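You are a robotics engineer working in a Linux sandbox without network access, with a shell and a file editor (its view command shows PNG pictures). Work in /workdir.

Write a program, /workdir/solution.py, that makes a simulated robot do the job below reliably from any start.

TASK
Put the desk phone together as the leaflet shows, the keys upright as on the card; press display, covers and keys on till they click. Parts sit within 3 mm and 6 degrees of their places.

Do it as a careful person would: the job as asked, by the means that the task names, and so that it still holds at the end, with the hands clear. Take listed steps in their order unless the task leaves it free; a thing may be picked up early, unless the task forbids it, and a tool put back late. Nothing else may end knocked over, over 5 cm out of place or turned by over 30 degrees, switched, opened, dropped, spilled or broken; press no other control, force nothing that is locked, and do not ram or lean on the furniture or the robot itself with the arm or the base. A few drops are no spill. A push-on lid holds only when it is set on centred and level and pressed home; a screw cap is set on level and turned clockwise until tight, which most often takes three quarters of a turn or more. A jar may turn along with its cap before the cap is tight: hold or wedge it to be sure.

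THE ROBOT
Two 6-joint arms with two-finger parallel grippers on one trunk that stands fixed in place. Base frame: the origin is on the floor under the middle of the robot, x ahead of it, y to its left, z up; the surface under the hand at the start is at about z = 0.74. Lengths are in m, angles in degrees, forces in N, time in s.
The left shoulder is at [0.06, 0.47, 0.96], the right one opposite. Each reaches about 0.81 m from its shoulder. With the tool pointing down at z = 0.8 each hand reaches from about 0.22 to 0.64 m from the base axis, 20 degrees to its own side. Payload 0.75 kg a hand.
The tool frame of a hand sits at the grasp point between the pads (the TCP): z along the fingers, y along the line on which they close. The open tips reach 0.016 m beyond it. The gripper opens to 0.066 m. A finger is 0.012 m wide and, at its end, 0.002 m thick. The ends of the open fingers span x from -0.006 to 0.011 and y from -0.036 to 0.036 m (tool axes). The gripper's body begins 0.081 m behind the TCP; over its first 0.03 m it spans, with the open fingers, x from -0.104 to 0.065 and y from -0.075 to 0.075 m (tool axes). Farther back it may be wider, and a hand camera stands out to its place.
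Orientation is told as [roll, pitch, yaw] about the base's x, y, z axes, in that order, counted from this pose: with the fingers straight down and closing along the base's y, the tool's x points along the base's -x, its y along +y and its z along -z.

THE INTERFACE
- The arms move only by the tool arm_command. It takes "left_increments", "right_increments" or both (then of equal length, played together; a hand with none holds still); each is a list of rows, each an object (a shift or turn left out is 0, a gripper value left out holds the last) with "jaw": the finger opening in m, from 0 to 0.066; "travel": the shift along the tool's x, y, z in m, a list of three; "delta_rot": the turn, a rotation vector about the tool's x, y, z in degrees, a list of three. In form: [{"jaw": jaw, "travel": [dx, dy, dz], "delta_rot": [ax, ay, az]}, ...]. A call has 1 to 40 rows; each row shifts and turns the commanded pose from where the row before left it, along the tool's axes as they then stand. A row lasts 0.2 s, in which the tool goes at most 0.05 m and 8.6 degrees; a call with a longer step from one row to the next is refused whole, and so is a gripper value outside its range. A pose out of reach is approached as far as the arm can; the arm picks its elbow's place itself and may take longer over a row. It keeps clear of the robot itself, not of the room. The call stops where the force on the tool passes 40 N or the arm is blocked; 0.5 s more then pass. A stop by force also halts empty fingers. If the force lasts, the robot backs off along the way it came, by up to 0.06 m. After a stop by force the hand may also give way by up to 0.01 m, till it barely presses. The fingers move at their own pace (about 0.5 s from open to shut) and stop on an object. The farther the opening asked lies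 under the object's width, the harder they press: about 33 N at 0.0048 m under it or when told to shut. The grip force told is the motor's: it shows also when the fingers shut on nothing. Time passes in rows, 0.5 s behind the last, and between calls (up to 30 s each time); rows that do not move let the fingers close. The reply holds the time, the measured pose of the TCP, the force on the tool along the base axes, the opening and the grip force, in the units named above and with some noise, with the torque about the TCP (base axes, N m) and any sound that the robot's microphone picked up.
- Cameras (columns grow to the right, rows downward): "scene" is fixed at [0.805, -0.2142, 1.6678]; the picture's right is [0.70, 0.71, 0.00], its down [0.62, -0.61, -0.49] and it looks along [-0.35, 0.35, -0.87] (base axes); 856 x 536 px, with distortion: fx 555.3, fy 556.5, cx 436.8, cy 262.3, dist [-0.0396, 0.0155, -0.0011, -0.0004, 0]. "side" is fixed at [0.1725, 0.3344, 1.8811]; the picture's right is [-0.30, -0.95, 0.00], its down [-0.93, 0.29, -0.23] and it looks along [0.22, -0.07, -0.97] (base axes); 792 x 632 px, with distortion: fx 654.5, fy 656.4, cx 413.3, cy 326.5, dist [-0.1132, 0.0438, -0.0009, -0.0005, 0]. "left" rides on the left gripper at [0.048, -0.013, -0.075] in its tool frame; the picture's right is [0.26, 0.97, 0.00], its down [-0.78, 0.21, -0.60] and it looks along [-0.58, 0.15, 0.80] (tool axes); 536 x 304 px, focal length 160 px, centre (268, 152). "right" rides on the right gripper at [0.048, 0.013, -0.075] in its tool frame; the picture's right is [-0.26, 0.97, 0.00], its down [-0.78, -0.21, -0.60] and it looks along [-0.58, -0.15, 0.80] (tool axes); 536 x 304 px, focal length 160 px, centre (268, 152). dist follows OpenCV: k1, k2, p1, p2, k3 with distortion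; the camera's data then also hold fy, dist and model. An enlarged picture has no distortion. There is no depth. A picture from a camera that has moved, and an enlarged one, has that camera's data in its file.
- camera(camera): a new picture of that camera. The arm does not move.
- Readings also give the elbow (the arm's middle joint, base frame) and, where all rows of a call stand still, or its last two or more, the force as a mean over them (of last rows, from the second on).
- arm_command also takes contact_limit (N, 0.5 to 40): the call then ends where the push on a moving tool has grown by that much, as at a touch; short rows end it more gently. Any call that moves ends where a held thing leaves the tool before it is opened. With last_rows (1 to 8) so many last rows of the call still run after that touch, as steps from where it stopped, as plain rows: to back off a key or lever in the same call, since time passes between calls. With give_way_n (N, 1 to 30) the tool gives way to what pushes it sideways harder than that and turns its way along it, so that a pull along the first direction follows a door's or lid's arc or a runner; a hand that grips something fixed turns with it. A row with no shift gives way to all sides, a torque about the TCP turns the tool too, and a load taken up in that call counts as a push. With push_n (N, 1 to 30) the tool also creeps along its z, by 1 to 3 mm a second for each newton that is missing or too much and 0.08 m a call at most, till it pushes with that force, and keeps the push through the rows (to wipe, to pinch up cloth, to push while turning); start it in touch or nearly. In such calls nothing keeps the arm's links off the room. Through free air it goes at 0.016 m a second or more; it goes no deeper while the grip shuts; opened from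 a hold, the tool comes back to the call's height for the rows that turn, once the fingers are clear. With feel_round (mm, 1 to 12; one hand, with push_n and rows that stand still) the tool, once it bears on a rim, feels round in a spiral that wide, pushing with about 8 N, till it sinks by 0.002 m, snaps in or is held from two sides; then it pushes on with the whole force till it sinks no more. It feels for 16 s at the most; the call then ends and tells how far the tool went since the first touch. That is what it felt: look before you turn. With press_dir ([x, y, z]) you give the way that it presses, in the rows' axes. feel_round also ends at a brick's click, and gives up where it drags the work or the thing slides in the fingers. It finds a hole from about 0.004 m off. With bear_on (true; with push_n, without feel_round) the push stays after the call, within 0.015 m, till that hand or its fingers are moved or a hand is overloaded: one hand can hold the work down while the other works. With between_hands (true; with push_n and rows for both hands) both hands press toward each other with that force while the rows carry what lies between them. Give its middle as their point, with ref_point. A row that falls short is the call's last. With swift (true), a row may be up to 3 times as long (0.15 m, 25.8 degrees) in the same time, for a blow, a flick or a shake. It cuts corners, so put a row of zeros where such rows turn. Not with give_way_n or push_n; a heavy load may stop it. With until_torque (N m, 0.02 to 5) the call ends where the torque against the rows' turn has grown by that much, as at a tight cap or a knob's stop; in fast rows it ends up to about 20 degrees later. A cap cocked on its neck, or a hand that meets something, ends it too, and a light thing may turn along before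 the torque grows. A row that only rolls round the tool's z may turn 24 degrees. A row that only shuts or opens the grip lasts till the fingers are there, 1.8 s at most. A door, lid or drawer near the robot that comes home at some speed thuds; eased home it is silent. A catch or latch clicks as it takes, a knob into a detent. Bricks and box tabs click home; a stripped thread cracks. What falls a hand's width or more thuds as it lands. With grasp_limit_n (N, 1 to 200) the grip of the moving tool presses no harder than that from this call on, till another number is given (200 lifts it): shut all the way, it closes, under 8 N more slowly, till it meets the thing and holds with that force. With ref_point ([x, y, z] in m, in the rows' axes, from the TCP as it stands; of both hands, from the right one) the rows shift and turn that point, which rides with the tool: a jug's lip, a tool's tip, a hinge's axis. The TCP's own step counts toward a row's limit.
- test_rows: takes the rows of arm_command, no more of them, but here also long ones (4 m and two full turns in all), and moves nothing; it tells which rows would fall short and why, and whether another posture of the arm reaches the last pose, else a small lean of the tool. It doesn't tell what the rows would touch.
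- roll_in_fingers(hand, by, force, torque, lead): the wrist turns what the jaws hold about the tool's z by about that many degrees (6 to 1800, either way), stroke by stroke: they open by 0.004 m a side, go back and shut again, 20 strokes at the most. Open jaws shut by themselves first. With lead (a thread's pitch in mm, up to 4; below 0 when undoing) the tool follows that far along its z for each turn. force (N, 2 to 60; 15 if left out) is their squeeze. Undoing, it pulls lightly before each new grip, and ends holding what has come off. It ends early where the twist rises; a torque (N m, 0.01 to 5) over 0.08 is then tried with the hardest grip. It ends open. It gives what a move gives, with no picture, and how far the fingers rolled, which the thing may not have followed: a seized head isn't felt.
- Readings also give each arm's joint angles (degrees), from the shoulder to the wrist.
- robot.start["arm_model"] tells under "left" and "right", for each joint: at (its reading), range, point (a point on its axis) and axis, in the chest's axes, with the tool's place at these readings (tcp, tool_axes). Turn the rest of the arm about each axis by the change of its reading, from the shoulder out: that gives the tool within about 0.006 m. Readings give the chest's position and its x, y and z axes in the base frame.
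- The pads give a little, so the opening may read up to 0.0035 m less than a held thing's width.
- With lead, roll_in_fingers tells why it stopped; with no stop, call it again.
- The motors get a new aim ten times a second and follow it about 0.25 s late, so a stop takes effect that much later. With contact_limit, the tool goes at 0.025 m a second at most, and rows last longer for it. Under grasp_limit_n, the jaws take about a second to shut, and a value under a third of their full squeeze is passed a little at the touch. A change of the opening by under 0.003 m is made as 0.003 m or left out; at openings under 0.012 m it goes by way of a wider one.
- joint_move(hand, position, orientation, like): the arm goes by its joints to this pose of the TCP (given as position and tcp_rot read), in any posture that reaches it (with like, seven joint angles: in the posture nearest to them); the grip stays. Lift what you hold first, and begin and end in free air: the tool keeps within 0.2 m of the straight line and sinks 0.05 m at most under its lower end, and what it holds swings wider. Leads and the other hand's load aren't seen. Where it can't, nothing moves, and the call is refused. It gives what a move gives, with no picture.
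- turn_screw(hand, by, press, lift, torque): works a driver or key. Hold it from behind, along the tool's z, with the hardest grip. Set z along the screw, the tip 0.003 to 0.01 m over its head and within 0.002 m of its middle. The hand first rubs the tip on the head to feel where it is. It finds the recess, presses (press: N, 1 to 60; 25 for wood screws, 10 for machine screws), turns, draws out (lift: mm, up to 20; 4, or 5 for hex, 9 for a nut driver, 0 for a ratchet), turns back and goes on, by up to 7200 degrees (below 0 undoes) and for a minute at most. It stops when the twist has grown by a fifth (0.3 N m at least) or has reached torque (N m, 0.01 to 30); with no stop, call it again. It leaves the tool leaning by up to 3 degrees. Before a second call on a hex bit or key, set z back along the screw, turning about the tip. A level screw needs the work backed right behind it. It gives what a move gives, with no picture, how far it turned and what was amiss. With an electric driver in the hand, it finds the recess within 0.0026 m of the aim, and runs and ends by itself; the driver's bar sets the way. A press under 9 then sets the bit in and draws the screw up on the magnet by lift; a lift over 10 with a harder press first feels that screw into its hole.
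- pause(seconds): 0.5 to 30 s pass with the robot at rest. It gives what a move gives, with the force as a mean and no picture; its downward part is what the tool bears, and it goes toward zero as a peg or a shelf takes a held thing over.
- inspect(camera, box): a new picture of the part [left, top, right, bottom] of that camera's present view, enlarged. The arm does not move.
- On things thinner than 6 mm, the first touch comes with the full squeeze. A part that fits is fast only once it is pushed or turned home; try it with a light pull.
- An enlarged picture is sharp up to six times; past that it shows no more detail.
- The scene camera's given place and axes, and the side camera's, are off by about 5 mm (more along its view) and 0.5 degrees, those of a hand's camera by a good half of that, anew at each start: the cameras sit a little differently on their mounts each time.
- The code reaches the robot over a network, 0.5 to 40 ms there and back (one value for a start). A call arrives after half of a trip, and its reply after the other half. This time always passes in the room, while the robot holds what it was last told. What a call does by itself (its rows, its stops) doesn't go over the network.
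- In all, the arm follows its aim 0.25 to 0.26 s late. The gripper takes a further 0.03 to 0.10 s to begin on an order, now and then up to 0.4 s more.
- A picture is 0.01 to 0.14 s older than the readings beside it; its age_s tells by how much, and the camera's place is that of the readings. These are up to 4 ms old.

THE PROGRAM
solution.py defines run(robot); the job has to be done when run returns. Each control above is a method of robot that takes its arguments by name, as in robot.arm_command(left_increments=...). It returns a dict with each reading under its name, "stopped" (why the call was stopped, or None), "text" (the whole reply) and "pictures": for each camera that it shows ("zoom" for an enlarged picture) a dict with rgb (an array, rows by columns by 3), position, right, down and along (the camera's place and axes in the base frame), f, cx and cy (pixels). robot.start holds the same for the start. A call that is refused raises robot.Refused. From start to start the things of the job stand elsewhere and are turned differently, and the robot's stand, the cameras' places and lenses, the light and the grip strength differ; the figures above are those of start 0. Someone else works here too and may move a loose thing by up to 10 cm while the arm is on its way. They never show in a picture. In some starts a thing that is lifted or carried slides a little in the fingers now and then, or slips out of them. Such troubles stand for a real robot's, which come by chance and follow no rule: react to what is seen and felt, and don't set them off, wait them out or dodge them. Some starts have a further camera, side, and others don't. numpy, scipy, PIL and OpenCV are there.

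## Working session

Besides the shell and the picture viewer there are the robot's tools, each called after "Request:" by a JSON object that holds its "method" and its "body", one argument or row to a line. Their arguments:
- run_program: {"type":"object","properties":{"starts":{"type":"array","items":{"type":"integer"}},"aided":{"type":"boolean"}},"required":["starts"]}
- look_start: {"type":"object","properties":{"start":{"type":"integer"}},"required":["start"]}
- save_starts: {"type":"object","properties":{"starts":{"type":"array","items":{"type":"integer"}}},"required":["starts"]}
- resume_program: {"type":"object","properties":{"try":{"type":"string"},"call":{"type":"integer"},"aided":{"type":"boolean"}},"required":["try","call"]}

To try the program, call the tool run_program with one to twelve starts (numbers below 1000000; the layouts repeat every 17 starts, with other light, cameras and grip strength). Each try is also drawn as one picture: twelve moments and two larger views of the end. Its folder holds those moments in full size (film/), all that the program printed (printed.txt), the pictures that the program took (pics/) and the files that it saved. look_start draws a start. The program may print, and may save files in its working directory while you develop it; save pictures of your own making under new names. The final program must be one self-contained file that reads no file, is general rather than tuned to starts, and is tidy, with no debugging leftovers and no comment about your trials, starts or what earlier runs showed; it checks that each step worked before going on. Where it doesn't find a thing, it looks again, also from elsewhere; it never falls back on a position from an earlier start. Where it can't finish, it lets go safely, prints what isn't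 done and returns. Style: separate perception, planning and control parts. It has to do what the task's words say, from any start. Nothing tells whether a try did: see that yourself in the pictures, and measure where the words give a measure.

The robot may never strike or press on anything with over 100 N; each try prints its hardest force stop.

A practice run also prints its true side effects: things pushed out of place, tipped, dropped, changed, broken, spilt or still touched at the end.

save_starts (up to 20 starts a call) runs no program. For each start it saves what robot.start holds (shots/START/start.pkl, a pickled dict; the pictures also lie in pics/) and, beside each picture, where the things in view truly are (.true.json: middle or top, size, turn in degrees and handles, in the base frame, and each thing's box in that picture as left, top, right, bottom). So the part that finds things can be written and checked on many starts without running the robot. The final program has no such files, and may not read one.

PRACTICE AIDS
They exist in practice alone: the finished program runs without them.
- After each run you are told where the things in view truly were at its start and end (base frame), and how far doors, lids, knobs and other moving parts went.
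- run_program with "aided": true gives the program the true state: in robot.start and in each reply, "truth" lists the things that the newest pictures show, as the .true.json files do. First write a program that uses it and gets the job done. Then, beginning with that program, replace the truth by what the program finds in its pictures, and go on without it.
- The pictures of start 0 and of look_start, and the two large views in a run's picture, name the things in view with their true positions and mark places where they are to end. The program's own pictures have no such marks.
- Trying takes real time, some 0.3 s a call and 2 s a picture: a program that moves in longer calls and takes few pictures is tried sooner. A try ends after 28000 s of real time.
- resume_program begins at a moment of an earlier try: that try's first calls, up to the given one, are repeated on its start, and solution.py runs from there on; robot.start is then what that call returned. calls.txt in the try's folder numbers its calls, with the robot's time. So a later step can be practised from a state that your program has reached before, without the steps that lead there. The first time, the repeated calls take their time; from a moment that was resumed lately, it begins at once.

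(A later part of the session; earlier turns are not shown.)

```bash
cd /workdir; ls -la . src dev view runs | head -120; cat src/a_geometry.py src/b_shapes.py
```

```text
.:
total 40
drwxr-xr-x  9 agent agent 4096 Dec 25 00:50 .
drwxr-xr-x 22 root  root  4096 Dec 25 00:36 ..
drwxr-xr-x  3 agent agent 4096 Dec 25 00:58 dev
drwxr-xr-x  2 agent agent 4096 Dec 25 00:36 pics
drwxr-xr-x 12 agent agent 4096 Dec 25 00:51 runs
drwxr-xr-x 19 agent agent 4096 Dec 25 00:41 shots
-rw-r--r--  1 agent agent 2716 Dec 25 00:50 solution.py
drwxr-xr-x  2 agent agent 4096 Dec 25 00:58 src
drwxr-xr-x  3 agent agent 4096 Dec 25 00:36 start0
drwxr-xr-x  2 agent agent 4096 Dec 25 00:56 view

dev:
total 112
drwxr-xr-x 3 agent agent  4096 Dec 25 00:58 .
drwxr-xr-x 9 agent agent  4096 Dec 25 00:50 ..
drwxr-xr-x 2 agent agent  4096 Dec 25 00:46 __pycache__
-rw-r--r-- 1 agent agent  2654 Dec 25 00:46 basic.py
-rw-r--r-- 1 agent agent  1612 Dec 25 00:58 common.py
-rw-r--r-- 1 agent agent  2906 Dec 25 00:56 dims.pkl
-rw-r--r-- 1 agent agent  2064 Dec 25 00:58 fing.py
-rw-r--r-- 1 agent agent  9078 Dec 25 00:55 geofit.py
-rw-r--r-- 1 agent agent   672 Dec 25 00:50 lag.py
-rw-r--r-- 1 agent agent  1068 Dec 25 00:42 list2.py
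-rw-r--r-- 1 agent agent   962 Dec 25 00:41 list_starts.py
-rw-r--r-- 1 agent agent   900 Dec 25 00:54 m2.py
-rw-r--r-- 1 agent agent   599 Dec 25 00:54 m3.py
-rw-r--r-- 1 agent agent   917 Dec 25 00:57 m4.py
-rw-r--r-- 1 agent agent  2629 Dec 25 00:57 m5.py
-rw-r--r-- 1 agent agent   829 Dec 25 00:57 m6.py
-rw-r--r-- 1 agent agent  1049 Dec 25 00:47 mosaic.py
-rw-r--r-- 1 agent agent  1033 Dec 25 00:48 reach.py
-rw-r--r-- 1 agent agent   967 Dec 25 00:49 rect.py
-rw-r--r-- 1 agent agent 25571 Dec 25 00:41 starts.txt

runs:
total 48
drwxr-xr-x 12 agent agent 4096 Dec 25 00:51 .
drwxr-xr-x  9 agent agent 4096 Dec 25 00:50 ..
drwxr-xr-x  4 agent agent 4096 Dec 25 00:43 002_start13
drwxr-xr-x  4 agent agent 4096 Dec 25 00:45 003_start13
drwxr-xr-x  4 agent agent 4096 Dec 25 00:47 004_start13
drwxr-xr-x  4 agent agent 4096 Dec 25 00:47 004_start15
drwxr-xr-x  4 agent agent 4096 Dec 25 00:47 004_start2
drwxr-xr-x  4 agent agent 4096 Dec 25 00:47 004_start8
drwxr-xr-x  4 agent agent 4096 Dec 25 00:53 005_start13
drwxr-xr-x  4 agent agent 4096 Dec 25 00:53 005_start2
drwxr-xr-x  4 agent agent 4096 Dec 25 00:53 005_start4
drwxr-xr-x  4 agent agent 4096 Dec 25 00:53 005_start8

src:
total 36
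drwxr-xr-x 2 agent agent  4096 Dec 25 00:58 .
drwxr-xr-x 9 agent agent  4096 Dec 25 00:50 ..
-rw-r--r-- 1 agent agent  3822 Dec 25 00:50 a_geometry.py
-rw-r--r-- 1 agent agent  6627 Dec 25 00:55 b_shapes.py
-rw-r--r-- 1 agent agent  2313 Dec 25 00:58 c_parts.py
-rw-r--r-- 1 agent agent 11708 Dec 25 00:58 d_fit.py

view:
total 7640
drwxr-xr-x 2 agent agent   4096 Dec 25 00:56 .
drwxr-xr-x 9 agent agent   4096 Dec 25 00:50 ..
-rw-r--r-- 1 agent agent 231002 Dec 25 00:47 circuit_board.jpg
-rw-r--r-- 1 agent agent 193541 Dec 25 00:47 cradle_cover.jpg
-rw-r--r-- 1 agent agent 547268 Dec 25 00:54 f.jpg
-rw-r--r-- 1 agent agent 302592 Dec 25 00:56 fit_circuit_board.jpg
-rw-r--r-- 1 agent agent 265002 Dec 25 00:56 fit_cradle_cover.jpg
-rw-r--r-- 1 agent agent 173007 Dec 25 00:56 fit_hook_plunger.jpg
-rw-r--r-- 1 agent agent 157270 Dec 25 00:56 fit_keycap.jpg
-rw-r--r-- 1 agent agent 283788 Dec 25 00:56 fit_keypad_cover.jpg
-rw-r--r-- 1 agent agent 217930 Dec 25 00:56 fit_phone_display.jpg
-rw-r--r-- 1 agent agent 195314 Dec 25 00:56 fit_phone_speaker.jpg
-rw-r--r-- 1 agent agent 347932 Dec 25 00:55 fit_phone_tub.jpg
-rw-r--r-- 1 agent agent 196420 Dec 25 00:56 fit_spare_handset.jpg
-rw-r--r-- 1 agent agent 224337 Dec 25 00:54 g.jpg
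-rw-r--r-- 1 agent agent 210901 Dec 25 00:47 keypad_cover.jpg
-rw-r--r-- 1 agent agent 671473 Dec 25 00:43 leaf.jpg
-rw-r--r-- 1 agent agent 236533 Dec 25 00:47 phone_tub.jpg
-rw-r--r-- 1 agent agent 185179 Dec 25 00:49 rect.jpg
-rw-r--r-- 1 agent agent 409158 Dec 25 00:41 scenes0.jpg
-rw-r--r-- 1 agent agent 428801 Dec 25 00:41 scenes1.jpg
-rw-r--r-- 1 agent agent 421299 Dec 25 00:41 scenes2.jpg
-rw-r--r-- 1 agent agent 410813 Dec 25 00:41 scenes3.jpg
-rw-r--r-- 1 agent agent 118858 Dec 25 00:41 scenes4.jpg
-rw-r--r-- 1 agent agent 572996 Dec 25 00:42 sides.jpg
-rw-r--r-- 1 agent agent 312441 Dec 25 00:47 small.jpg
-rw-r--r-- 1 agent agent 457487 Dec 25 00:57 t.jpg
"""Assembles the desk phone: board, plunger, speaker, display, covers, keys and handset.

Lengths are in millimetres, angles in radians unless a name says degrees; poses are 4 x 4
matrices. The file has five parts: geometry, part models, perception, control, planning.
"""
import itertools
from dataclasses import dataclass, field

import cv2
import numpy as np
from scipy.optimize import linear_sum_assignment
from scipy.spatial.transform import Rotation

# ======================================================================================
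# Geometry
# ======================================================================================

DEG = np.pi / 180
UP = np.array([0.0, 0.0, 1.0])
FINGERS_DOWN = np.diag([-1.0, 1.0, -1.0])


def rot(vector):
    return cv2.Rodrigues(np.asarray(vector, float))[0]


def rot_vector(matrix):
    return Rotation.from_matrix(matrix[:3, :3]).as_rotvec()


def rot_y(angle):
    c, s = np.cos(angle), np.sin(angle)
    return np.array([[c, 0, s], [0, 1, 0], [-s, 0, c]])


def rot_z(angle):
    c, s = np.cos(angle), np.sin(angle)
    return np.array([[c, -s, 0], [s, c, 0], [0, 0, 1]])


def pose(place=(0, 0, 0), turn=None):
    result = np.eye(4)
    result[:3, 3] = place
    if turn is not None:
        result[:3, :3] = turn
    return result


def flat_pose(x, y, z, yaw):
    return pose((x, y, z), rot_z(yaw))


def inverse(frame):
    return pose(-frame[:3, 3] @ frame[:3, :3], frame[:3, :3].T)


def carry(frame, points):
    return np.asarray(points, float) @ frame[:3, :3].T + frame[:3, 3]


def shifted(frame, offset):
    return pose(frame[:3, 3] + offset, frame[:3, :3])


def turned_about(point, vector):
    turn = rot(vector)
    return pose(point - turn @ point, turn)


def yaw_of(frame):
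    return np.arctan2(frame[1, 0] - frame[0, 1], frame[0, 0] + frame[1, 1])


def tilt_of(frame):
    return np.arccos(np.clip(frame[2, 2], -1, 1))


def wrap(angle):
    return (angle + np.pi) % (2 * np.pi) - np.pi


def norm(vector):
    return np.linalg.norm(vector, axis=-1)


def unit(vector):
    return vector / np.maximum(norm(vector), 1e-9)[..., None]


def gap_between(a, b):
    """Distance and angle from one pose to another."""
    return norm(a[:3, 3] - b[:3, 3]), norm(rot_vector(a[:3, :3].T @ b[:3, :3]))


class Kinematics:
    """One arm: waist, shoulder, elbow and a wrist whose three axes meet."""

    UPPER, FORE, HAND = 305.9, 300.0, 199.7
    LOWEST = np.array([-175, -92.7, -9.3, -175, -105, -175]) * DEG
    HIGHEST = np.array([175, 81.3, 166.7, 175, 126, 175]) * DEG

    def __init__(self, shoulder):
        self.shoulder = np.asarray(shoulder, float)

    def tool(self, q):
        upper = rot_z(q[0]) @ rot_y(q[1])
        fore = upper @ rot_y(q[2])
        hand = fore @ rot_z(q[3]) @ rot_y(q[4]) @ rot_z(q[5])
        reach = self.UPPER * upper[:, 2] + self.FORE * fore[:, 2] + self.HAND * hand[:, 2]
        return pose(self.shoulder + reach, hand)

    def joints(self, tool):
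        """Joint angles with the elbow up; beyond reach, those of the stretched arm."""
        x, y, z = tool[:3, 3] - self.HAND * tool[:3, 2] - self.shoulder
        span = np.sqrt(x * x + y * y + z * z)
        slope = np.arctan2(np.hypot(x, y), z)

        def corner(near, far):
            return np.arccos(np.clip((near**2 + span**2 - far**2) / (2 * near * span), -1, 1))

        waist = np.arctan2(y, x)
        upper = slope - corner(self.UPPER, self.FORE)
        fore = slope + corner(self.FORE, self.UPPER)
        w = (rot_z(waist) @ rot_y(fore)).T @ tool[:3, :3]
        return np.array([waist, upper, fore - upper, np.arctan2(w[1, 2], w[0, 2]),
                         np.arccos(np.clip(w[2, 2], -1, 1)), np.arctan2(w[2, 1], -w[2, 0])])

    def span(self, tool):
        return norm(tool[:3, 3] - self.HAND * tool[:3, 2] - self.shoulder)


# ======================================================================================
# Part models: solids for what hides what, edges for what a picture shows
# ======================================================================================

@dataclass
class Solid:
    """A box or an upright cylinder with softened edges; hollows are cut out of it."""
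    low: np.ndarray
    high: np.ndarray
    soft: float = 0.0
    circular: bool = False
    hollows: tuple = ()
    foot: float = 1.0  # how much its lowest edges count in a fit
    weight: float = 1.0

    def crossing(self, origin, rays):
        """Where each ray enters and leaves the outer body, as shares of its length."""
        rays = np.where(np.abs(rays) < 1e-9, 1e-9, rays)
        a, b = (self.low - origin) / rays, (self.high - origin) / rays
        enter, leave = np.minimum(a, b).max(1), np.maximum(a, b).min(1)
        if self.circular:
            offset = origin[..., :2] - (self.low + self.high)[:2] / 2
            radius = (self.high[0] - self.low[0]) / 2
            square = (rays[:, :2] ** 2).sum(1)
            middle = -(rays[:, :2] * offset).sum(1) / square
            spread = middle**2 - ((offset**2).sum(-1) - radius**2) / square
            half = np.where(spread > 0, np.sqrt(np.abs(spread)), -1.0)
            enter, leave = np.maximum(enter, middle - half), np.minimum(leave, middle + half)
        return enter, leave

    def hides(self, eye, points):
        rays = points - eye
        enter, leave = self.crossing(eye, rays)
        enter, leave = np.maximum(enter, 0), np.minimum(leave, 1)
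        hidden = enter < leave
        for hollow in self.hollows:
            a, b = hollow.crossing(eye, rays)
            hidden &= (a > enter + 1e-6) | (b < leave - 1e-6)
        return hidden


def box(size, z, at=(0, 0), **more):
    half = np.array(size) / 2
    return Solid(np.append(np.subtract(at, half), z[0]), np.append(np.add(at, half), z[1]), **more)


def cylinder(diameter, z, at=(0, 0), **more):
    return box((diameter, diameter), z, at, circular=True, **more)


def outline(solid, spacing):
    """Points round a solid's plan, with their outward normals and the side they lie on."""
    middle, half = (solid.low + solid.high)[:2] / 2, (solid.high - solid.low)[:2] / 2
    if solid.circular:
        angle = np.linspace(0, 2 * np.pi, int(round(2 * np.pi * half[0] / spacing / 4)) * 4, False)
        normals = np.c_[np.cos(angle), np.sin(angle)]
        return middle + half[0] * normals, normals
    points, normals = [], []
    for axis, sign in itertools.product((0, 1), (-1, 1)):
        length = max(half[1 - axis] - solid.soft - 0.4, 0.3)
        share = spread_over(2 * length, spacing)
        normal = np.zeros((len(share), 2))
        normal[:, axis] = sign
        point = middle + normal * half
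        point[:, 1 - axis] += length * (2 * share - 1)
        points.append(point)
        normals.append(normal)
    return np.vstack(points), np.vstack(normals)


def spread_over(length, spacing):
    count = max(int(round(length / spacing)), 3)
    return (np.arange(count) + 0.5) / count


class Shape:
    """A part: its solids, and samples of its edges and of the outlines printed on it.

    Each sample has a place, the normals of the two faces that meet there, the radius they
    are softened by, and a weight. A print has the same normal twice.
    """

    def __init__(self, solids, prints=(), spacing=2.5):
        self.solids = solids
        rows = []

        def add(points, along, first, second, soft, weight):
            columns = [np.broadcast_to(v, points.shape) for v in (points, along, first, second)]
            if weight > 0:
                rows.append(np.c_[(*columns, np.full((len(points), 2), (soft, weight)))])

        def ring(solid, z, facing, outward, soft, weight):
            points, normals = outline(solid, spacing)
            points, normals = np.c_[points, np.full(len(points), z)], np.c_[normals, 0 * points[:, 0]]
            second = outward * normals if outward else facing * UP
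            add(points, np.cross(normals, UP), facing * UP, second, soft, weight)

        for solid in solids:
            (x0, y0, z0), (x1, y1, z1) = solid.low, solid.high
            ring(solid, z1, 1, 1, solid.soft, solid.weight)
            ring(solid, z0, -1, 1, solid.soft, solid.weight * solid.foot)
            clear = z1 - z0 - 2 * solid.soft - 0.8
            if not solid.circular and clear > 2:
                heights = z0 + solid.soft + 0.4 + clear * spread_over(clear, spacing)
                for (x, nx), (y, ny) in itertools.product(((x0, -1), (x1, 1)), ((y0, -1), (y1, 1))):
                    points = np.c_[np.full((len(heights), 2), (x, y)), heights]
                    add(points, UP, (nx, 0, 0), (0, ny, 0), solid.soft, solid.weight)
            for hollow in solid.hollows:
                weight = solid.weight * hollow.weight
                ring(hollow, z1, 1, -1, hollow.soft, weight)
                if hollow.low[2] <= z0:
                    ring(hollow, z0, -1, -1, hollow.soft, weight * hollow.foot)
        for mark in prints:
            ring(mark, mark.high[2], 1, 0, 0.0, mark.weight)
        table = np.vstack(rows)
        self.points, self.along, self.first, self.second = (table[:, i:i + 3] for i in (0, 3, 6, 9))
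        self.soft, self.weight = table[:, 12], table[:, 13]
        self.low = np.min([s.low for s in solids], 0)
        self.high = np.max([s.high for s in solids], 0)
        self.middle = (self.low + self.high) / 2
        self.corners = np.array(list(itertools.product(*zip(self.low, self.high))))

    def hides(self, eye, points):
        hidden = np.zeros(len(points), bool)
        for solid in self.solids:
            hidden |= solid.hides(eye, points)
        return hidden

    def edges_from(self, eye):
        """Where each edge sample appears from an eye, a point just off it, and its weight.

        A softened edge shows where the sight line grazes it, or midway if both faces show.
        """
        sight = unit(eye - self.points)
        a, b = (sight * self.first).sum(1), (sight * self.second).sum(1)
        ridge = self.first + self.second
        grazed = unit(np.cross(self.along, sight))
        grazed *= np.sign((grazed * ridge).sum(1))[:, None]
        both = np.minimum(a, b) > 0.02
        normal = np.where(both[:, None], unit(ridge), grazed)
        points = self.points + self.soft[:, None] * (normal - ridge)
        weight = self.weight * (np.maximum(a, b) > 0.08) * np.where(both & (self.soft > 0), 0.35, 1)
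        return points, self.points + 0.15 * ridge, weight
```

```bash
cd /workdir; cat src/c_parts.py src/d_fit.py
```

```text
def stem_place(column, row):
    """Middle of a key stem on the board; row 0 lies next to the display."""
    return np.array([-12 + 26.0 * (column - 1), -32 + 23.0 * (1.5 - row)])


TUB = Shape([
    box((210, 180), (2.4, 24), soft=0.4, foot=0.5, hollows=(
        box((52.6, 175.2), (4, 25), (-76.3, 0), soft=0.4),
        box((147, 175.2), (4, 25), (29.1, 0), soft=0.4))),
    *[box((130, 4.2), (4, 6.6), (29.1, y), foot=0, weight=0.6) for y in (73.7, 10.4, -33.8, -77.1)],
    cylinder(46.2, (4, 10), (-76.1, -30), foot=0, hollows=(cylinder(39, (0, 20), (-76.1, -30), foot=0),)),
    box((28.3, 22.3), (4, 10), (-76.1, 18.3), foot=0, hollows=(box((23.2, 17.2), (0, 20), (-76.1, 18.3), foot=0),)),
], spacing=3)
BOARD = Shape([
    box((145, 173), (0, 1.6), foot=0.3),
    box((77, 91), (1.6, 14.1), (-12, -32), soft=0.3, foot=0),
    *[box((8, 5), (14.1, 22.6), stem_place(c, r), soft=1, foot=0) for c in range(3) for r in range(4)],
    box((30, 7), (1.6, 8.4), (0, 55), soft=1, foot=0),
    box((22, 50), (1.6, 13.4), (52, -10), soft=0.4, foot=0),
    box((14, 14), (1.6, 3.4), (52, -58), foot=0),
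], spacing=3)
KEYPAD_COVER = Shape([
    box((152, 180), (5, 13), soft=0.8, foot=0.5, hollows=(
        box((99.1, 39.1), (0, 14), (0, 55), soft=0.8),
        box((80.4, 94), (0, 14), (-12.1, -31.9), soft=0.8)))], spacing=3)
CRADLE_COVER = Shape([
    box((58, 180), (5, 18), soft=1.2, foot=0.5, hollows=(
        box((47.4, 49.6), (9, 19), (0, 58.1), soft=1.2),
        box((47.4, 37.5), (9, 19), (0, -64), soft=1.2),
        box((17, 11.8), (0, 19), (0, 20), soft=1.2)))],
    [box((35.6, 2.2), (0, 18), (0, -2.35 - 5 * i), weight=0.3) for i in range(8)])
DISPLAY = Shape([box((96, 36), (0, 20), soft=1, foot=0.5)], [box((86, 27), (0, 20.2))], 2)
PLUNGER = Shape([box((22, 16), (0, 12), soft=1, foot=0.5),
                 box((14, 9), (12, 35), soft=1.4, foot=0)], spacing=1.2)
SPEAKER = Shape([cylinder(38, (0, 17), soft=1.4, foot=0.5)],
                [cylinder(32.8, (0, 17.2)), cylinder(10.5, (0, 17.2), weight=0.5)], 1.5)
KEY = Shape([box((19, 16), (0, 15), soft=1, foot=0.5)], spacing=0.9)
HANDSET = Shape([box((46, 47), (0, 25.5), (0, 58.5), soft=4, foot=0.5),
                 box((46, 36), (0, 25.5), (0, -64), soft=4, foot=0.5),
                 box((36, 157), (19, 35), soft=3.5, foot=0.5)])


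# ======================================================================================
# Perception
# ======================================================================================

class View:
    """A picture without distortion, and its camera's pose in the frame that fits work in."""

    def __init__(self, picture, camera=None):
        self.rgb = picture["rgb"]
        self.f, self.centre = picture["f"], np.array([picture["cx"], picture["cy"]]) - 0.5
        self.size = np.array(self.rgb.shape[1::-1])
        self.camera = camera_pose(picture) if camera is None else camera
        self.covered = np.zeros(self.rgb.shape[:2], bool)
        self.maps, self._tones = None, {}

    @property
    def eye(self):
        return self.camera[:3, 3]

    def pixels(self, points):
        local = (points - self.eye) @ self.camera[:3, :3]
        return self.f * local[..., :2] / np.maximum(local[..., 2:], 1e-3) + self.centre

    def rays(self, pixels):
        flat = (np.asarray(pixels, float) - self.centre) / self.f
        return np.concatenate([flat, np.ones_like(flat[..., :1])], -1) @ self.camera[:3, :3].T

    def on_level(self, pixels, z):
        rays = self.rays(pixels)
        return self.eye + rays * ((z - self.eye[2]) / np.minimum(rays[..., 2:], -1e-3))

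    def shows(self, pixels, margin=2):
        inside = ((pixels >= margin) & (pixels <= self.size - 1 - margin)).all(-1)
        column, row = np.moveaxis(np.clip(pixels, 0, self.size - 1).round().astype(int), -1, 0)
        return inside & ~self.covered[row, column]

    def tones(self, blur):
        """The picture on a scale where a step means the same in light and in shade."""
        if blur not in self._tones:
            smooth = cv2.GaussianBlur(self.rgb.astype(np.float32), (0, 0), blur)
            self._tones[blur] = np.log(smooth + np.float32(40))
        return self._tones[blur]


def camera_pose(picture):
    axes = np.array([picture["right"], picture["down"], picture["along"]], float).T
    return pose(1000 * np.array(picture["position"]), Rotation.from_matrix(axes).as_matrix())


def sample(image, pixels):
    pixels = np.asarray(pixels, np.float32)
    return cv2.remap(image, pixels[..., 0], pixels[..., 1], cv2.INTER_LINEAR,
                     borderMode=cv2.BORDER_REPLICATE)


def visible_edges(view, bodies, screens=()):
    """Edge samples of (shape, pose) bodies that neither they nor the screens hide."""
    found = []
    for number, (shape, frame) in enumerate(bodies):
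        points, probes, weight = shape.edges_from(carry(inverse(frame), view.eye))
        points, probes = carry(frame, points), carry(frame, probes)
        keep = np.flatnonzero((weight > 0) & view.shows(view.pixels(points)))
        for other, place in (*bodies, *screens):
            back = inverse(place)
            keep = keep[~other.hides(carry(back, view.eye), carry(back, probes[keep]))]
        found.append((points[keep], shape.along[keep] @ frame[:3, :3].T, weight[keep],
                      np.c_[np.full(len(keep), number), keep]))
    return [np.concatenate(column) for column in zip(*found)]


def across_edges(view, points, along):
    """Pixels of edge samples, and unit steps along and across the edge in the picture."""
    pixels = view.pixels(points)
    tangent = unit(view.pixels(points + 0.2 * along) - pixels)
    return pixels, tangent, tangent[:, ::-1] * (1, -1)


def steps_across(view, pixels, tangent, normal, reach):
    """The four clearest colour steps across each sample: their offsets and strengths."""
    stride = 0.5 if reach <= 4 else 1.0
    offsets = np.arange(-reach - 2 * stride, reach + 2.1 * stride, stride)
    line = pixels[:, None] + offsets[None, :, None] * normal[:, None]
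    tones = view.tones(0.8 if reach <= 8 else 1.3)
    profile = sum(sample(tones, line + k * tangent[:, None]) for k in (-3, -1.5, 0, 1.5, 3)) / 5
    slope = norm(profile[:, 2:] - profile[:, :-2]) / (2 * stride)
    before, here, after = slope[:, :-2], slope[:, 1:-1], slope[:, 2:]
    peak = np.where((here > before) & (here >= after) & view.shows(line[:, 2:-2], 1), here, 0)
    best = np.argsort(-peak, 1)[:, :4]
    before, here, after, peak = (np.take_along_axis(v, best, 1) for v in (before, here, after, peak))
    fine = 0.5 * (before - after) / np.minimum(before - 2 * here + after, -1e-9)
    strength = peak**2 / (peak**2 + 0.05**2) * (0.25 + 0.75 * peak / (peak.max(1, keepdims=True) + 1e-9))
    return offsets[2:-2][best] + np.clip(fine, -0.5, 0.5) * stride, strength


def nearest_step(offsets, strength, moved, sigma):
    """Residual to the step that each sample most likely belongs to, and the trust in it."""
    miss = offsets - moved[:, None]
    like = strength * np.exp(-0.5 * (miss / sigma) ** 2)
    total = like.sum(1)
    return (like * miss).sum(1) / (total + 1e-9), total / (total + 0.15)


def pixel_slopes(view, points, normal, pivot):
    """How far a sample moves across its edge for a shift, and for a turn about the pivot."""
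    local = (points - view.eye) @ view.camera[:3, :3]
    slope = np.c_[normal, -(normal * local[:, :2]).sum(1) / local[:, 2]] * (view.f / local[:, 2:])
    slope = slope @ view.camera[:3, :3].T
    return np.c_[slope, np.cross(points - pivot, slope)]


@dataclass
class Fit:
    """The rigid motion that lays bodies onto their pictures, and how well it does."""
    motion: np.ndarray
    support: float = 0.0  # share of the visible edge samples that found their edge
    samples: float = 0.0
    information: np.ndarray = field(default_factory=lambda: np.zeros((6, 6)))


def spread(shift, turn_degrees, axes=np.eye(3)):
    """Covariance of a motion about its pivot, from standard deviations along given axes."""
    both = np.kron(np.eye(2), axes[:3, :3])
    sigma = np.r_[np.broadcast_to(shift, 3), np.broadcast_to(turn_degrees, 3) * DEG]
    return both @ np.diag(sigma**2) @ both.T


def motion_from(step, pivot):
    return shifted(turned_about(pivot, step[3:]), step[:3])


def step_from(motion, pivot):
    return np.r_[carry(motion, pivot) - pivot, rot_vector(motion)]


def refine(views, bodies, pivot, prior, screens=(), start=np.eye(4), reaches=(9, 5, 3)):
    """Pulls the bodies' edges onto the pictures' nearest steps, ever more narrowly."""
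    fit, stiffness = Fit(start), np.linalg.inv(prior)
    for reach in reaches:
        moved = [(shape, fit.motion @ frame) for shape, frame in bodies]
        centre, found = carry(fit.motion, pivot), []
        for view in views:
            points, along, weight, _ = visible_edges(view, moved, screens)
            if len(points):
                pixels, tangent, normal = across_edges(view, points, along)
                found.append((*steps_across(view, pixels, tangent, normal, reach),
                              pixel_slopes(view, points, normal, centre), weight))
        if not found:
            return Fit(fit.motion)
        offsets, strength, slopes, weight = (np.concatenate(column) for column in zip(*found))
        so_far, step = step_from(fit.motion, pivot), np.zeros(6)
        for sigma in np.geomspace(reach / 2, max(reach / 5, 0.8), 5):
            miss, trust = nearest_step(offsets, strength, slopes @ step, sigma)
            weighted = slopes.T * (trust * weight / (6 * sigma**2))
            information = weighted @ slopes
            step += np.linalg.solve(information + stiffness, weighted @ miss - stiffness @ (so_far + step))
        fit = Fit(motion_from(step, centre) @ fit.motion, trust @ weight / weight.sum(),
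                  weight.sum(), information)
    return fit


def edge_maps(view):
    """For eight directions, how clearly a step runs through each pixel; and wider spreads."""
    tones = view.tones(1.0)
    gx, gy = cv2.Sobel(tones, -1, 1, 0, scale=1 / 8), cv2.Sobel(tones, -1, 0, 1, scale=1 / 8)
    xx, xy, yy = (cv2.transform(v, np.ones((1, 3))) for v in (gx * gx, gx * gy, gy * gy))
    power = np.sqrt((xx - yy) ** 2 + 4 * xy**2)
    clear = power / (power + np.float32(0.035**2))
    blind = view.covered.copy()
    blind[[0, -1]], blind[:, [0, -1]] = True, True
    cosine, sine = (xx - yy) / (power + 1e-9), 2 * xy / (power + 1e-9)
    maps = {1: [], 2: [], 4: []}
    for angle in np.arange(8) * np.pi / 4:
        layer = clear * np.maximum(2 * (cosine * np.float32(np.cos(angle)) + sine * np.float32(np.sin(angle))) - 1, 0)
        layer[blind] = 0
        for level, stack in maps.items():
            if level > 1:
                layer = cv2.dilate(layer, np.ones((3, 3), np.uint8))[::2, ::2]
            stack.append(cv2.GaussianBlur(layer, (0, 0), 1.0))
    for level, stack in maps.items():
        maps[level] = np.array(stack)
        maps[level][:, blind[::level, ::level]] = 0.2
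    return maps


def search(view, bodies, pivot, prior, screens=(), keep=3):
    """The likeliest motions within a wide prior, by trying many and narrowing down."""
    points, along, weight, _ = visible_edges(view, bodies, screens)
    if len(points) < 12:
        return []
    chosen = np.searchsorted(np.cumsum(weight), (np.arange(120) + 0.5) / 120 * weight.sum())
    points, along = points[chosen], along[chosen]
    normal = across_edges(view, points, along)[2]
    slopes = pixel_slopes(view, points, normal, pivot)
    stiffness, random = np.linalg.inv(prior), np.random.default_rng(0)
    if view.maps is None:
        view.maps = edge_maps(view)
    ends = np.vstack([points, points + along]).T.astype(np.float32) - pivot[:, None].astype(np.float32)

    def scores(steps, level):
        turns = view.camera[:3, :3].T @ Rotation.from_rotvec(steps[:, 3:]).as_matrix()
        shifts = (pivot + steps[:, :3] - view.eye) @ view.camera[:3, :3]
        local = turns.astype(np.float32) @ ends + shifts[:, :, None].astype(np.float32)
        scale = np.float32(view.f) / np.maximum(local[:, 2], 1)
        (u, u2), (v, v2) = (np.split(local[:, i] * scale + np.float32(view.centre[i]), 2, 1) for i in (0, 1))
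        direction = (np.arctan2(u - u2, v2 - v) * (8 / np.pi) + 16.5).astype(int) % 8
        maps = view.maps[level]
        row = np.clip(v / level + 0.5, 0, maps.shape[1] - 1).astype(int)
        column = np.clip(u / level + 0.5, 0, maps.shape[2] - 1).astype(int)
        return maps[direction, row, column].mean(1) - 0.004 * ((steps @ stiffness) * steps).sum(1)

    def apart(steps, count, pixels):
        images, picked = steps @ slopes.T, []
        left = np.ones(len(steps), bool)
        while left.any() and len(picked) < count:
            picked.append(left.argmax())
            left &= ((images - images[picked[-1]]) ** 2).mean(1) > pixels**2
        return steps[picked]

    steps = random.multivariate_normal(np.zeros(6), 1.4 * prior, 2500)
    for level, jitter, parents in ((4, 7, 30), (4, 4, 24), (2, 3, 16), (2, 2, 10), (1, 1.2, 6)):
        steps = apart(steps[np.argsort(-scores(steps, level))[:300]], parents, jitter)
        near = np.linalg.inv(3 * stiffness + 4 * slopes.T @ slopes / len(slopes) / jitter**2)
        children = np.repeat(steps, 50, 0) + random.multivariate_normal(np.zeros(6), near, 50 * len(steps))
        steps = np.vstack([steps, children])
    steps = apart(steps[np.argsort(-scores(steps, 1))], keep, 3)
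    return [motion_from(step, pivot) for step in steps]


def locate(views, bodies, pivot, prior, screens=()):
    """Searches the first view widely, then refines the best guesses on all views."""
    starts = search(views[0], bodies, pivot, prior, screens)
    fits = [refine(views, bodies, pivot, prior, screens, start, (6, 3)) for start in starts]
    if not fits:
        return Fit(np.eye(4))
    best = max(fits, key=lambda fit: fit.support)
    return refine(views, bodies, pivot, prior, screens, best.motion, (4, 3))
```

```bash
cd /workdir; cat dev/basic.py dev/common.py dev/fing.py; cat solution.py
```

```text
import numpy as np, cv2, time, pickle
from scipy.spatial.transform import Rotation as Rot
R0=np.diag([-1.,1,-1])
def rpy2R(rpy): return Rot.from_euler('xyz',rpy,degrees=True).as_matrix()@R0
def R2rpy(R): return Rot.from_matrix(R@R0).as_euler('xyz',degrees=True)
class Log:
    def __init__(s,robot): s.r=robot; s.log=[]; s.last=dict(robot.start)
    def __getattr__(s,n):
        def f(**k):
            t=time.time()
            out=getattr(s.r,n)(**k)
            s.log.append((n,k,{a:b for a,b in out.items() if a!='pictures'},{c:{a:b for a,b in p.items() if a!='rgb'} for c,p in out.get('pictures',{}).items()},time.time()-t))
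            if 'left_position' in out: s.last=out
            return out
        return f
    def save(s,name='log.pkl'): pickle.dump(s.log,open(name,'wb'))
class Arm:
    def __init__(s,rb,side):
        s.rb=rb; s.side=side
        s.p,s.R=s.read()
    def read(s):
        return np.array(s.rb.last[s.side+'_position']), rpy2R(s.rb.last[s.side+'_tcp_rot'])
    def rows(s,p,R,step=0.03,rot=6,jaw=None,hold=0):
        p=np.array(p,float)
        rv=Rot.from_matrix(s.R.T@R).as_rotvec(degrees=True)
        n=int(max(1,np.ceil(np.linalg.norm(p-s.p)/step),np.ceil(np.linalg.norm(rv)/rot)))
        rows=[];d=(p-s.p)/n
        for i in range(n):
            rows.append({'travel':(s.R.T@d).tolist(),'delta_rot':(rv/n).tolist()})
            s.R=s.R@Rot.from_rotvec(rv/n,degrees=True).as_matrix()
        s.p=p
        if jaw is not None: rows[0]['jaw']=jaw
        rows+=[{'travel':[0,0,0]}]*hold
        return rows
    def go(s,p,rpy=None,step=0.03,rot=6,jaw=None,hold=0,**k):
        R=s.R if rpy is None else rpy2R(rpy)
        rows=s.rows(p,R,step,rot,jaw,hold)
        for i in range(0,len(rows),40):
            out=s.rb.arm_command(**{s.side+'_increments':rows[i:i+40]},**k)
        return out
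    def show(s,tag=''):
        p,R=s.read(); L=s.rb.last
        print(tag,'t',L['time_s'],'cmd',np.round(s.p*1000,1),'err',np.round((p-s.p)*1000,1),'rerr',np.round(Rot.from_matrix(R@s.R.T).as_rotvec(degrees=True),2),'F',L[s.side+'_contact_force'],'q',L[s.side+'_joint angles'],'gap',L[s.side+'_finger_gap'],L['stopped'])
def proj(p,X):
    X=np.atleast_2d(X)-p['position']; z=X@p['along']; x=X@p['right']/z; y=X@p['down']/z
    if 'dist' in p:
        k1,k2,p1,p2,k3=p['dist']; r=x*x+y*y; s=1+k1*r+k2*r*r+k3*r**3
        x,y=x*s+2*p1*x*y+p2*(r+2*x*x), y*s+p1*(r+2*y*y)+2*p2*x*y
    return np.c_[p['f']*x+p['cx'],p.get('fy',p['f'])*y+p['cy']]
def corners(t):
    c=np.array([[a,b,d] for a in(-.5,.5) for b in(-.5,.5) for d in(-.5,.5)])*t['size']
    return Rot.from_euler('z',t['yaw'],degrees=True).apply(c)+t['centre']
import sys,pickle,glob,time; sys.path[:0]=['/workdir/dev']
exec(''.join(open('/workdir/src/'+f).read() for f in('a_geometry.py','b_shapes.py','c_parts.py','d_fit.py')))
np.set_printoptions(precision=2,suppress=True,linewidth=220)
src=open('/workdir/dev/geofit.py').read()
exec(src[src.index('def draw'):src.index('def bundle')])
def truthT(t): return flat_pose(t['centre'][0]*1000,t['centre'][1]*1000,740,t['yaw']*DEG)
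SH={'phone tub':TUB,'circuit board':BOARD,'keypad cover':KEYPAD_COVER,'cradle cover':CRADLE_COVER,'phone display':DISPLAY,'hook plunger':PLUNGER,'phone speaker':SPEAKER,'spare handset':HANDSET}
def nominal_mount(sg):
    a=unit(np.array([-.5767,.1528*sg,.8025])); r=unit(np.cross([0,0,1.],a))*-1; 
    return pose((48.1,-12.9*sg,-75),np.c_[r,np.cross(a,r),a])
MOUNT={'left':nominal_mount(1),'right':nominal_mount(-1)}
class Lines:
    def __init__(s,segs):
        P=[];A=[]
        for a,b,n in segs:
            a,b=np.array(a,float),np.array(b,float); t=(np.arange(n)+.5)/n; P.append(a+t[:,None]*(b-a)); A.append(np.tile(unit(b-a),(n,1)))
        s.points,s.along=np.vstack(P),np.vstack(A)
    def edges_from(s,eye): return s.points,s.points,np.ones(len(s.points))
    def hides(s,e,p): return np.zeros(len(p),bool)
def fingers(P,gap):
    S=[]
    for sg in(1,-1):
        y=lambda t:sg*(gap/2+t)
        S+=[((P['xn'],y(P['t']),P['zt']),(P['xn']+P['sn']*.3,y(P['t']+P['so']*.3),P['zt']-30),25),((P['xf'],y(0),P['zt']),(P['xf']-P['sf']*.55,y(0),P['zt']-55),30),((P['xf']+1,y(0),P['zt']),(P['xn']-1,y(0),P['zt']),14)]
    return Lines(S)
FP=dict(xn=10.8,t=2,zt=16,sn=22,so=45,xf=2,sf=19.5)
from common import *
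P=dict(FP); obs=[]
for s in range(17):
    d=pickle.load(open(f'shots/{s}/start.pkl','rb'))
    for side in('left','right'):
        vs=[(View(d['pictures'][side],MOUNT[side]),66)]
        if side=='right' and s in(13,2,8,4):
            vs+=[(View(x[3],MOUNT[side]),x[2]['right_finger_gap']*1000) for x in pickle.load(open(f'runs/005_start{s}/shots.pkl','rb')) if x[0].startswith('finger') and x[2]['right_finger_gap']>.03]
        t=time.time(); f=locate([vs[0][0]],[(fingers(P,66),np.eye(4))],MOUNT[side][:3,3],spread(3,.5)); obs.append([s,side,vs,f.motion])
print(time.time()-t)
keys=list(P); pr=np.linalg.inv(spread(2.5,.3))
for reach,sg in((6,3),(4,2),(3,1),(3,.8),(3,.8)):
    H=np.eye(7)/100; g=np.zeros(7); back=[]
    for o in obs:
        Js=[];Gs=[];rs=[];ws=[]; piv=MOUNT[o[1]][:3,3]; c=carry(o[3],piv)
        for v,gap in o[2]:
            L=fingers(P,gap); p=carry(o[3],L.points); px,tg,n=across_edges(v,p,L.along); off,st=steps_across(v,px,tg,n,reach); J=pixel_slopes(v,p,n,c); r,w=nearest_step(off,st,0*px[:,0],sg)
            Gs.append(np.stack([((fingers({**P,k:P[k]+1e-3},gap).points-L.points)*J[:,:3]).sum(1)/1e-3 for k in keys],1)); Js.append(J); rs.append(r); ws.append(w*v.shows(px)/sg**2/4)
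        J,G,r,w=map(np.concatenate,(Js,Gs,rs,ws)); Hi=np.linalg.inv((J.T*w)@J+pr); Hpg=(J.T*w)@G; gp=J.T@(w*r)-pr@step_from(o[3],piv)
        H+=(G.T*w)@G-Hpg.T@Hi@Hpg; g+=G.T@(w*r)-Hpg.T@Hi@gp; back.append((Hi,Hpg,gp,c,w.mean()*4*sg**2,np.sqrt((w*r*r).sum()/w.sum())))
    d=np.linalg.solve(H,g)
    for k,x in zip(keys,d): P[k]+=x
    for o,(Hi,Hpg,gp,c,q,rms) in zip(obs,back): o[3]=motion_from(Hi@(gp-Hpg@d),c)@o[3]
print({k:round(float(v),2) for k,v in P.items()},np.sqrt(np.diag(np.linalg.inv(H))))
X=np.array([step_from(o[3],MOUNT[o[1]][:3,3]) for o in obs]); X[:,3:]/=DEG
for o,x,b in list(zip(obs,X,back))[:12]: print(o[0],o[1],x,'%.2f %.2f'%b[4:],np.sqrt(np.diag(b[0]))[:3])
print(X[::2].mean(0),X[1::2].mean(0),X.std(0))
pickle.dump({(o[0],o[1]):inverse(o[3])@MOUNT[o[1]] for o in obs},open('dev/mounts.pkl','wb'))
import sys; sys.path.insert(0,'/workdir/dev')
from basic import *
def run(robot):
    rb=Log(robot); L=Arm(rb,'left'); R=Arm(rb,'right')
    th={t['name']:t for t in robot.start['truth']}
    shots=[]
    def zoom(cam,p,pts,pad=4):
        H,W=p['rgb'].shape[:2]
        uv=proj(p,pts); a=uv.min(0)-pad; b=uv.max(0)+pad
        box=[int(max(0,a[0])),int(max(0,a[1])),int(min(W,b[0])),int(min(H,b[1]))]
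        return rb.inspect(camera=cam,box=box)['pictures']['zoom']
    def rd(): return {k:v for k,v in rb.last.items() if k not in('pictures','text','truth')}
    R.go([0.3,-0.3,1.0],[0,0,0]); L.go([0.3,0.6,1.0],[0,0,0])
    for cam in('scene','side'):
        th.update({t['name']:t for t in rb.camera(camera=cam)['truth']})
    R.go([0.33,-0.28,0.86],[0,0,0])
    for g in (0.066,0.05,0.036,0.02,0.008,0.0):
        R.go(R.p,jaw=g,hold=3)
        p=rb.camera(camera='right')['pictures']['right']; shots.append(('finger','right',rd(),p,None))
        z=rb.inspect(camera='right',box=[188,80,348,170])['pictures']['zoom']; shots.append(('fingerz','right',rd(),z,None))
        if g in(0.066,0.02):
            for cam in('scene','side'):
                c=np.array(rb.last['right_position'])+[0,0,0.07]
                try: shots.append(('gripper',cam,rd(),zoom(cam,robot.start['pictures'][cam],corners({'size':[.2,.16,.2],'yaw':0,'centre':c})),None))
                except robot.Refused: pass
    R.go([0.3,-0.4,1.0],[0,0,0],jaw=0.066)
    def view(n,yaw,h=0.075,rp=(0,0),dz=(0,0)):
        t=th[n]; c=np.array(t['centre'])
        L.go([c[0]+dz[0],c[1]+dz[1],0.74+h],[rp[0],rp[1],yaw],step=0.04,rot=8,hold=3)
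        p=rb.camera(camera='left')['pictures']['left']; shots.append((n,'left',rd(),p,t))
        if max(t['size'])<0.1 or h>0.1:
            shots.append((n,'leftz',rd(),zoom('left',p,corners(t),18),t))
    def lift(): L.go([L.p[0],L.p[1],0.9],step=0.04)
    for yaw in (0,50,100,0,-60,-120,-60): view('circuit board',yaw,0.08)
    view('circuit board',0,0.08,(20,0)); view('circuit board',0,0.08,(-20,0)); view('circuit board',0,0.08,(0,-25)); view('circuit board',0,0.15)
    for yaw in (0,-60,60): view('cradle cover',yaw,0.09)
    for yaw in (60,0,-60): view('keypad cover',yaw,0.1,dz=(-0.04,0))
    for yaw in (-120,-60,0,60,110): view('phone tub',yaw,0.1)
    view('phone tub',0,0.1,(0,-25)); view('phone tub',0,0.16)
    for n in ['phone speaker','phone display','hook plunger','eight keycap','star keycap','five keycap','pound keycap']:
        c=th[n]['centre']
        if np.hypot(c[0]-.06,c[1]-.47)<0.59:
            lift(); L.go([c[0],c[1],0.9],[0,0,-30],step=0.04,rot=8)
            view(n,-30,0.075); view(n,-80,0.075)
    lift()
    pickle.dump(shots,open('shots.pkl','wb')); rb.save()
```

```bash
cd /workdir; time python3 dev/fing.py; sed -n '/def draw/,/def bundle/p' dev/geofit.py
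```

```text
0.2007758617401123
{'xn': 9.0, 't': 0.95, 'zt': 15.33, 'sn': 23.27, 'so': 32.69, 'xf': -0.79, 'sf': 17.14} [0.45 0.33 0.44 0.57 1.69 0.44 0.23]
0 left [-1.1  -3.91  2.37 -0.54  0.06  0.15] 0.83 0.49 [0.34 0.43 0.5 ]
0 right [-1.99  1.93  0.26  0.65 -0.06 -0.08] 0.83 0.47 [0.34 0.44 0.49]
1 left [-0.74 -1.36  0.88 -0.71  0.02  0.13] 0.84 0.46 [0.34 0.43 0.49]
1 right [ 0.3   1.97 -1.61  0.62 -0.05  0.05] 0.85 0.43 [0.33 0.43 0.47]
2 left [ 1.54 -2.83 -1.   -0.53  0.05  0.04] 0.85 0.40 [0.33 0.42 0.47]
2 right [-0.96  3.93  4.52  0.89 -0.37  0.08] 0.71 0.49 [0.17 0.24 0.15]
3 left [-1.57 -3.23  1.12 -0.6  -0.07  0.26] 0.84 0.39 [0.34 0.43 0.49]
3 right [-0.96  2.05  4.3   0.57  0.03 -0.06] 0.84 0.43 [0.34 0.44 0.51]
4 left [-0.46 -2.59 -1.7  -0.65  0.07  0.19] 0.83 0.47 [0.34 0.44 0.47]
4 right [ 2.95  2.51 -0.58  1.05  0.13  0.11] 0.68 0.57 [0.16 0.23 0.14]
5 left [ 5.28 -0.83 -2.73 -0.8   0.21  0.11] 0.81 0.56 [0.33 0.42 0.47]
5 right [-2.45  0.8   1.13  0.57 -0.1  -0.04] 0.78 0.48 [0.35 0.45 0.51]
[-0.17 -1.86 -0.49 -0.6   0.03  0.1 ] [ 0.17  1.44  0.49  0.72 -0.03  0.03] [2.18 2.11 2.83 0.68 0.14 0.17]
def draw(view,bodies,screens=(),k=1):
    im=(255*(view.rgb[:,:,::-1]/255.)**.7).astype(np.uint8).copy()
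    im[view.covered]=im[view.covered]//2+np.uint8([60,0,0])
    im=cv2.resize(im,None,fx=k,fy=k,interpolation=cv2.INTER_CUBIC)
    P,A,W,_=visible_edges(view,bodies,screens)
    for (u,v),w in zip((view.pixels(P)+.5)*k-.5,W): cv2.circle(im,(int(u*8),int(v*8)),6,(0,0,255) if w>.6 else (0,255,255),-1,cv2.LINE_AA,3)
    return im
def grid(ims,n,w,h):
    o=[]
    for im in ims:
        k=min(w/im.shape[1],h/im.shape[0]); im=cv2.resize(im,None,fx=k,fy=k,interpolation=cv2.INTER_AREA); z=np.zeros((h,w,3),np.uint8); z[:im.shape[0],:im.shape[1]]=im[:h,:w]; o.append(z)
    while len(o)%n: o.append(np.zeros_like(o[0]))
    return np.vstack([np.hstack(o[i:i+n]) for i in range(0,len(o),n)])
def bundle(name,obs,P,fixed=(),its=((6,3),(5,2),(4,1.4),(3,1),(3,.8),(3,.8))):
real	0m13.512s
user	0m6.318s
sys	0m7.116s
```

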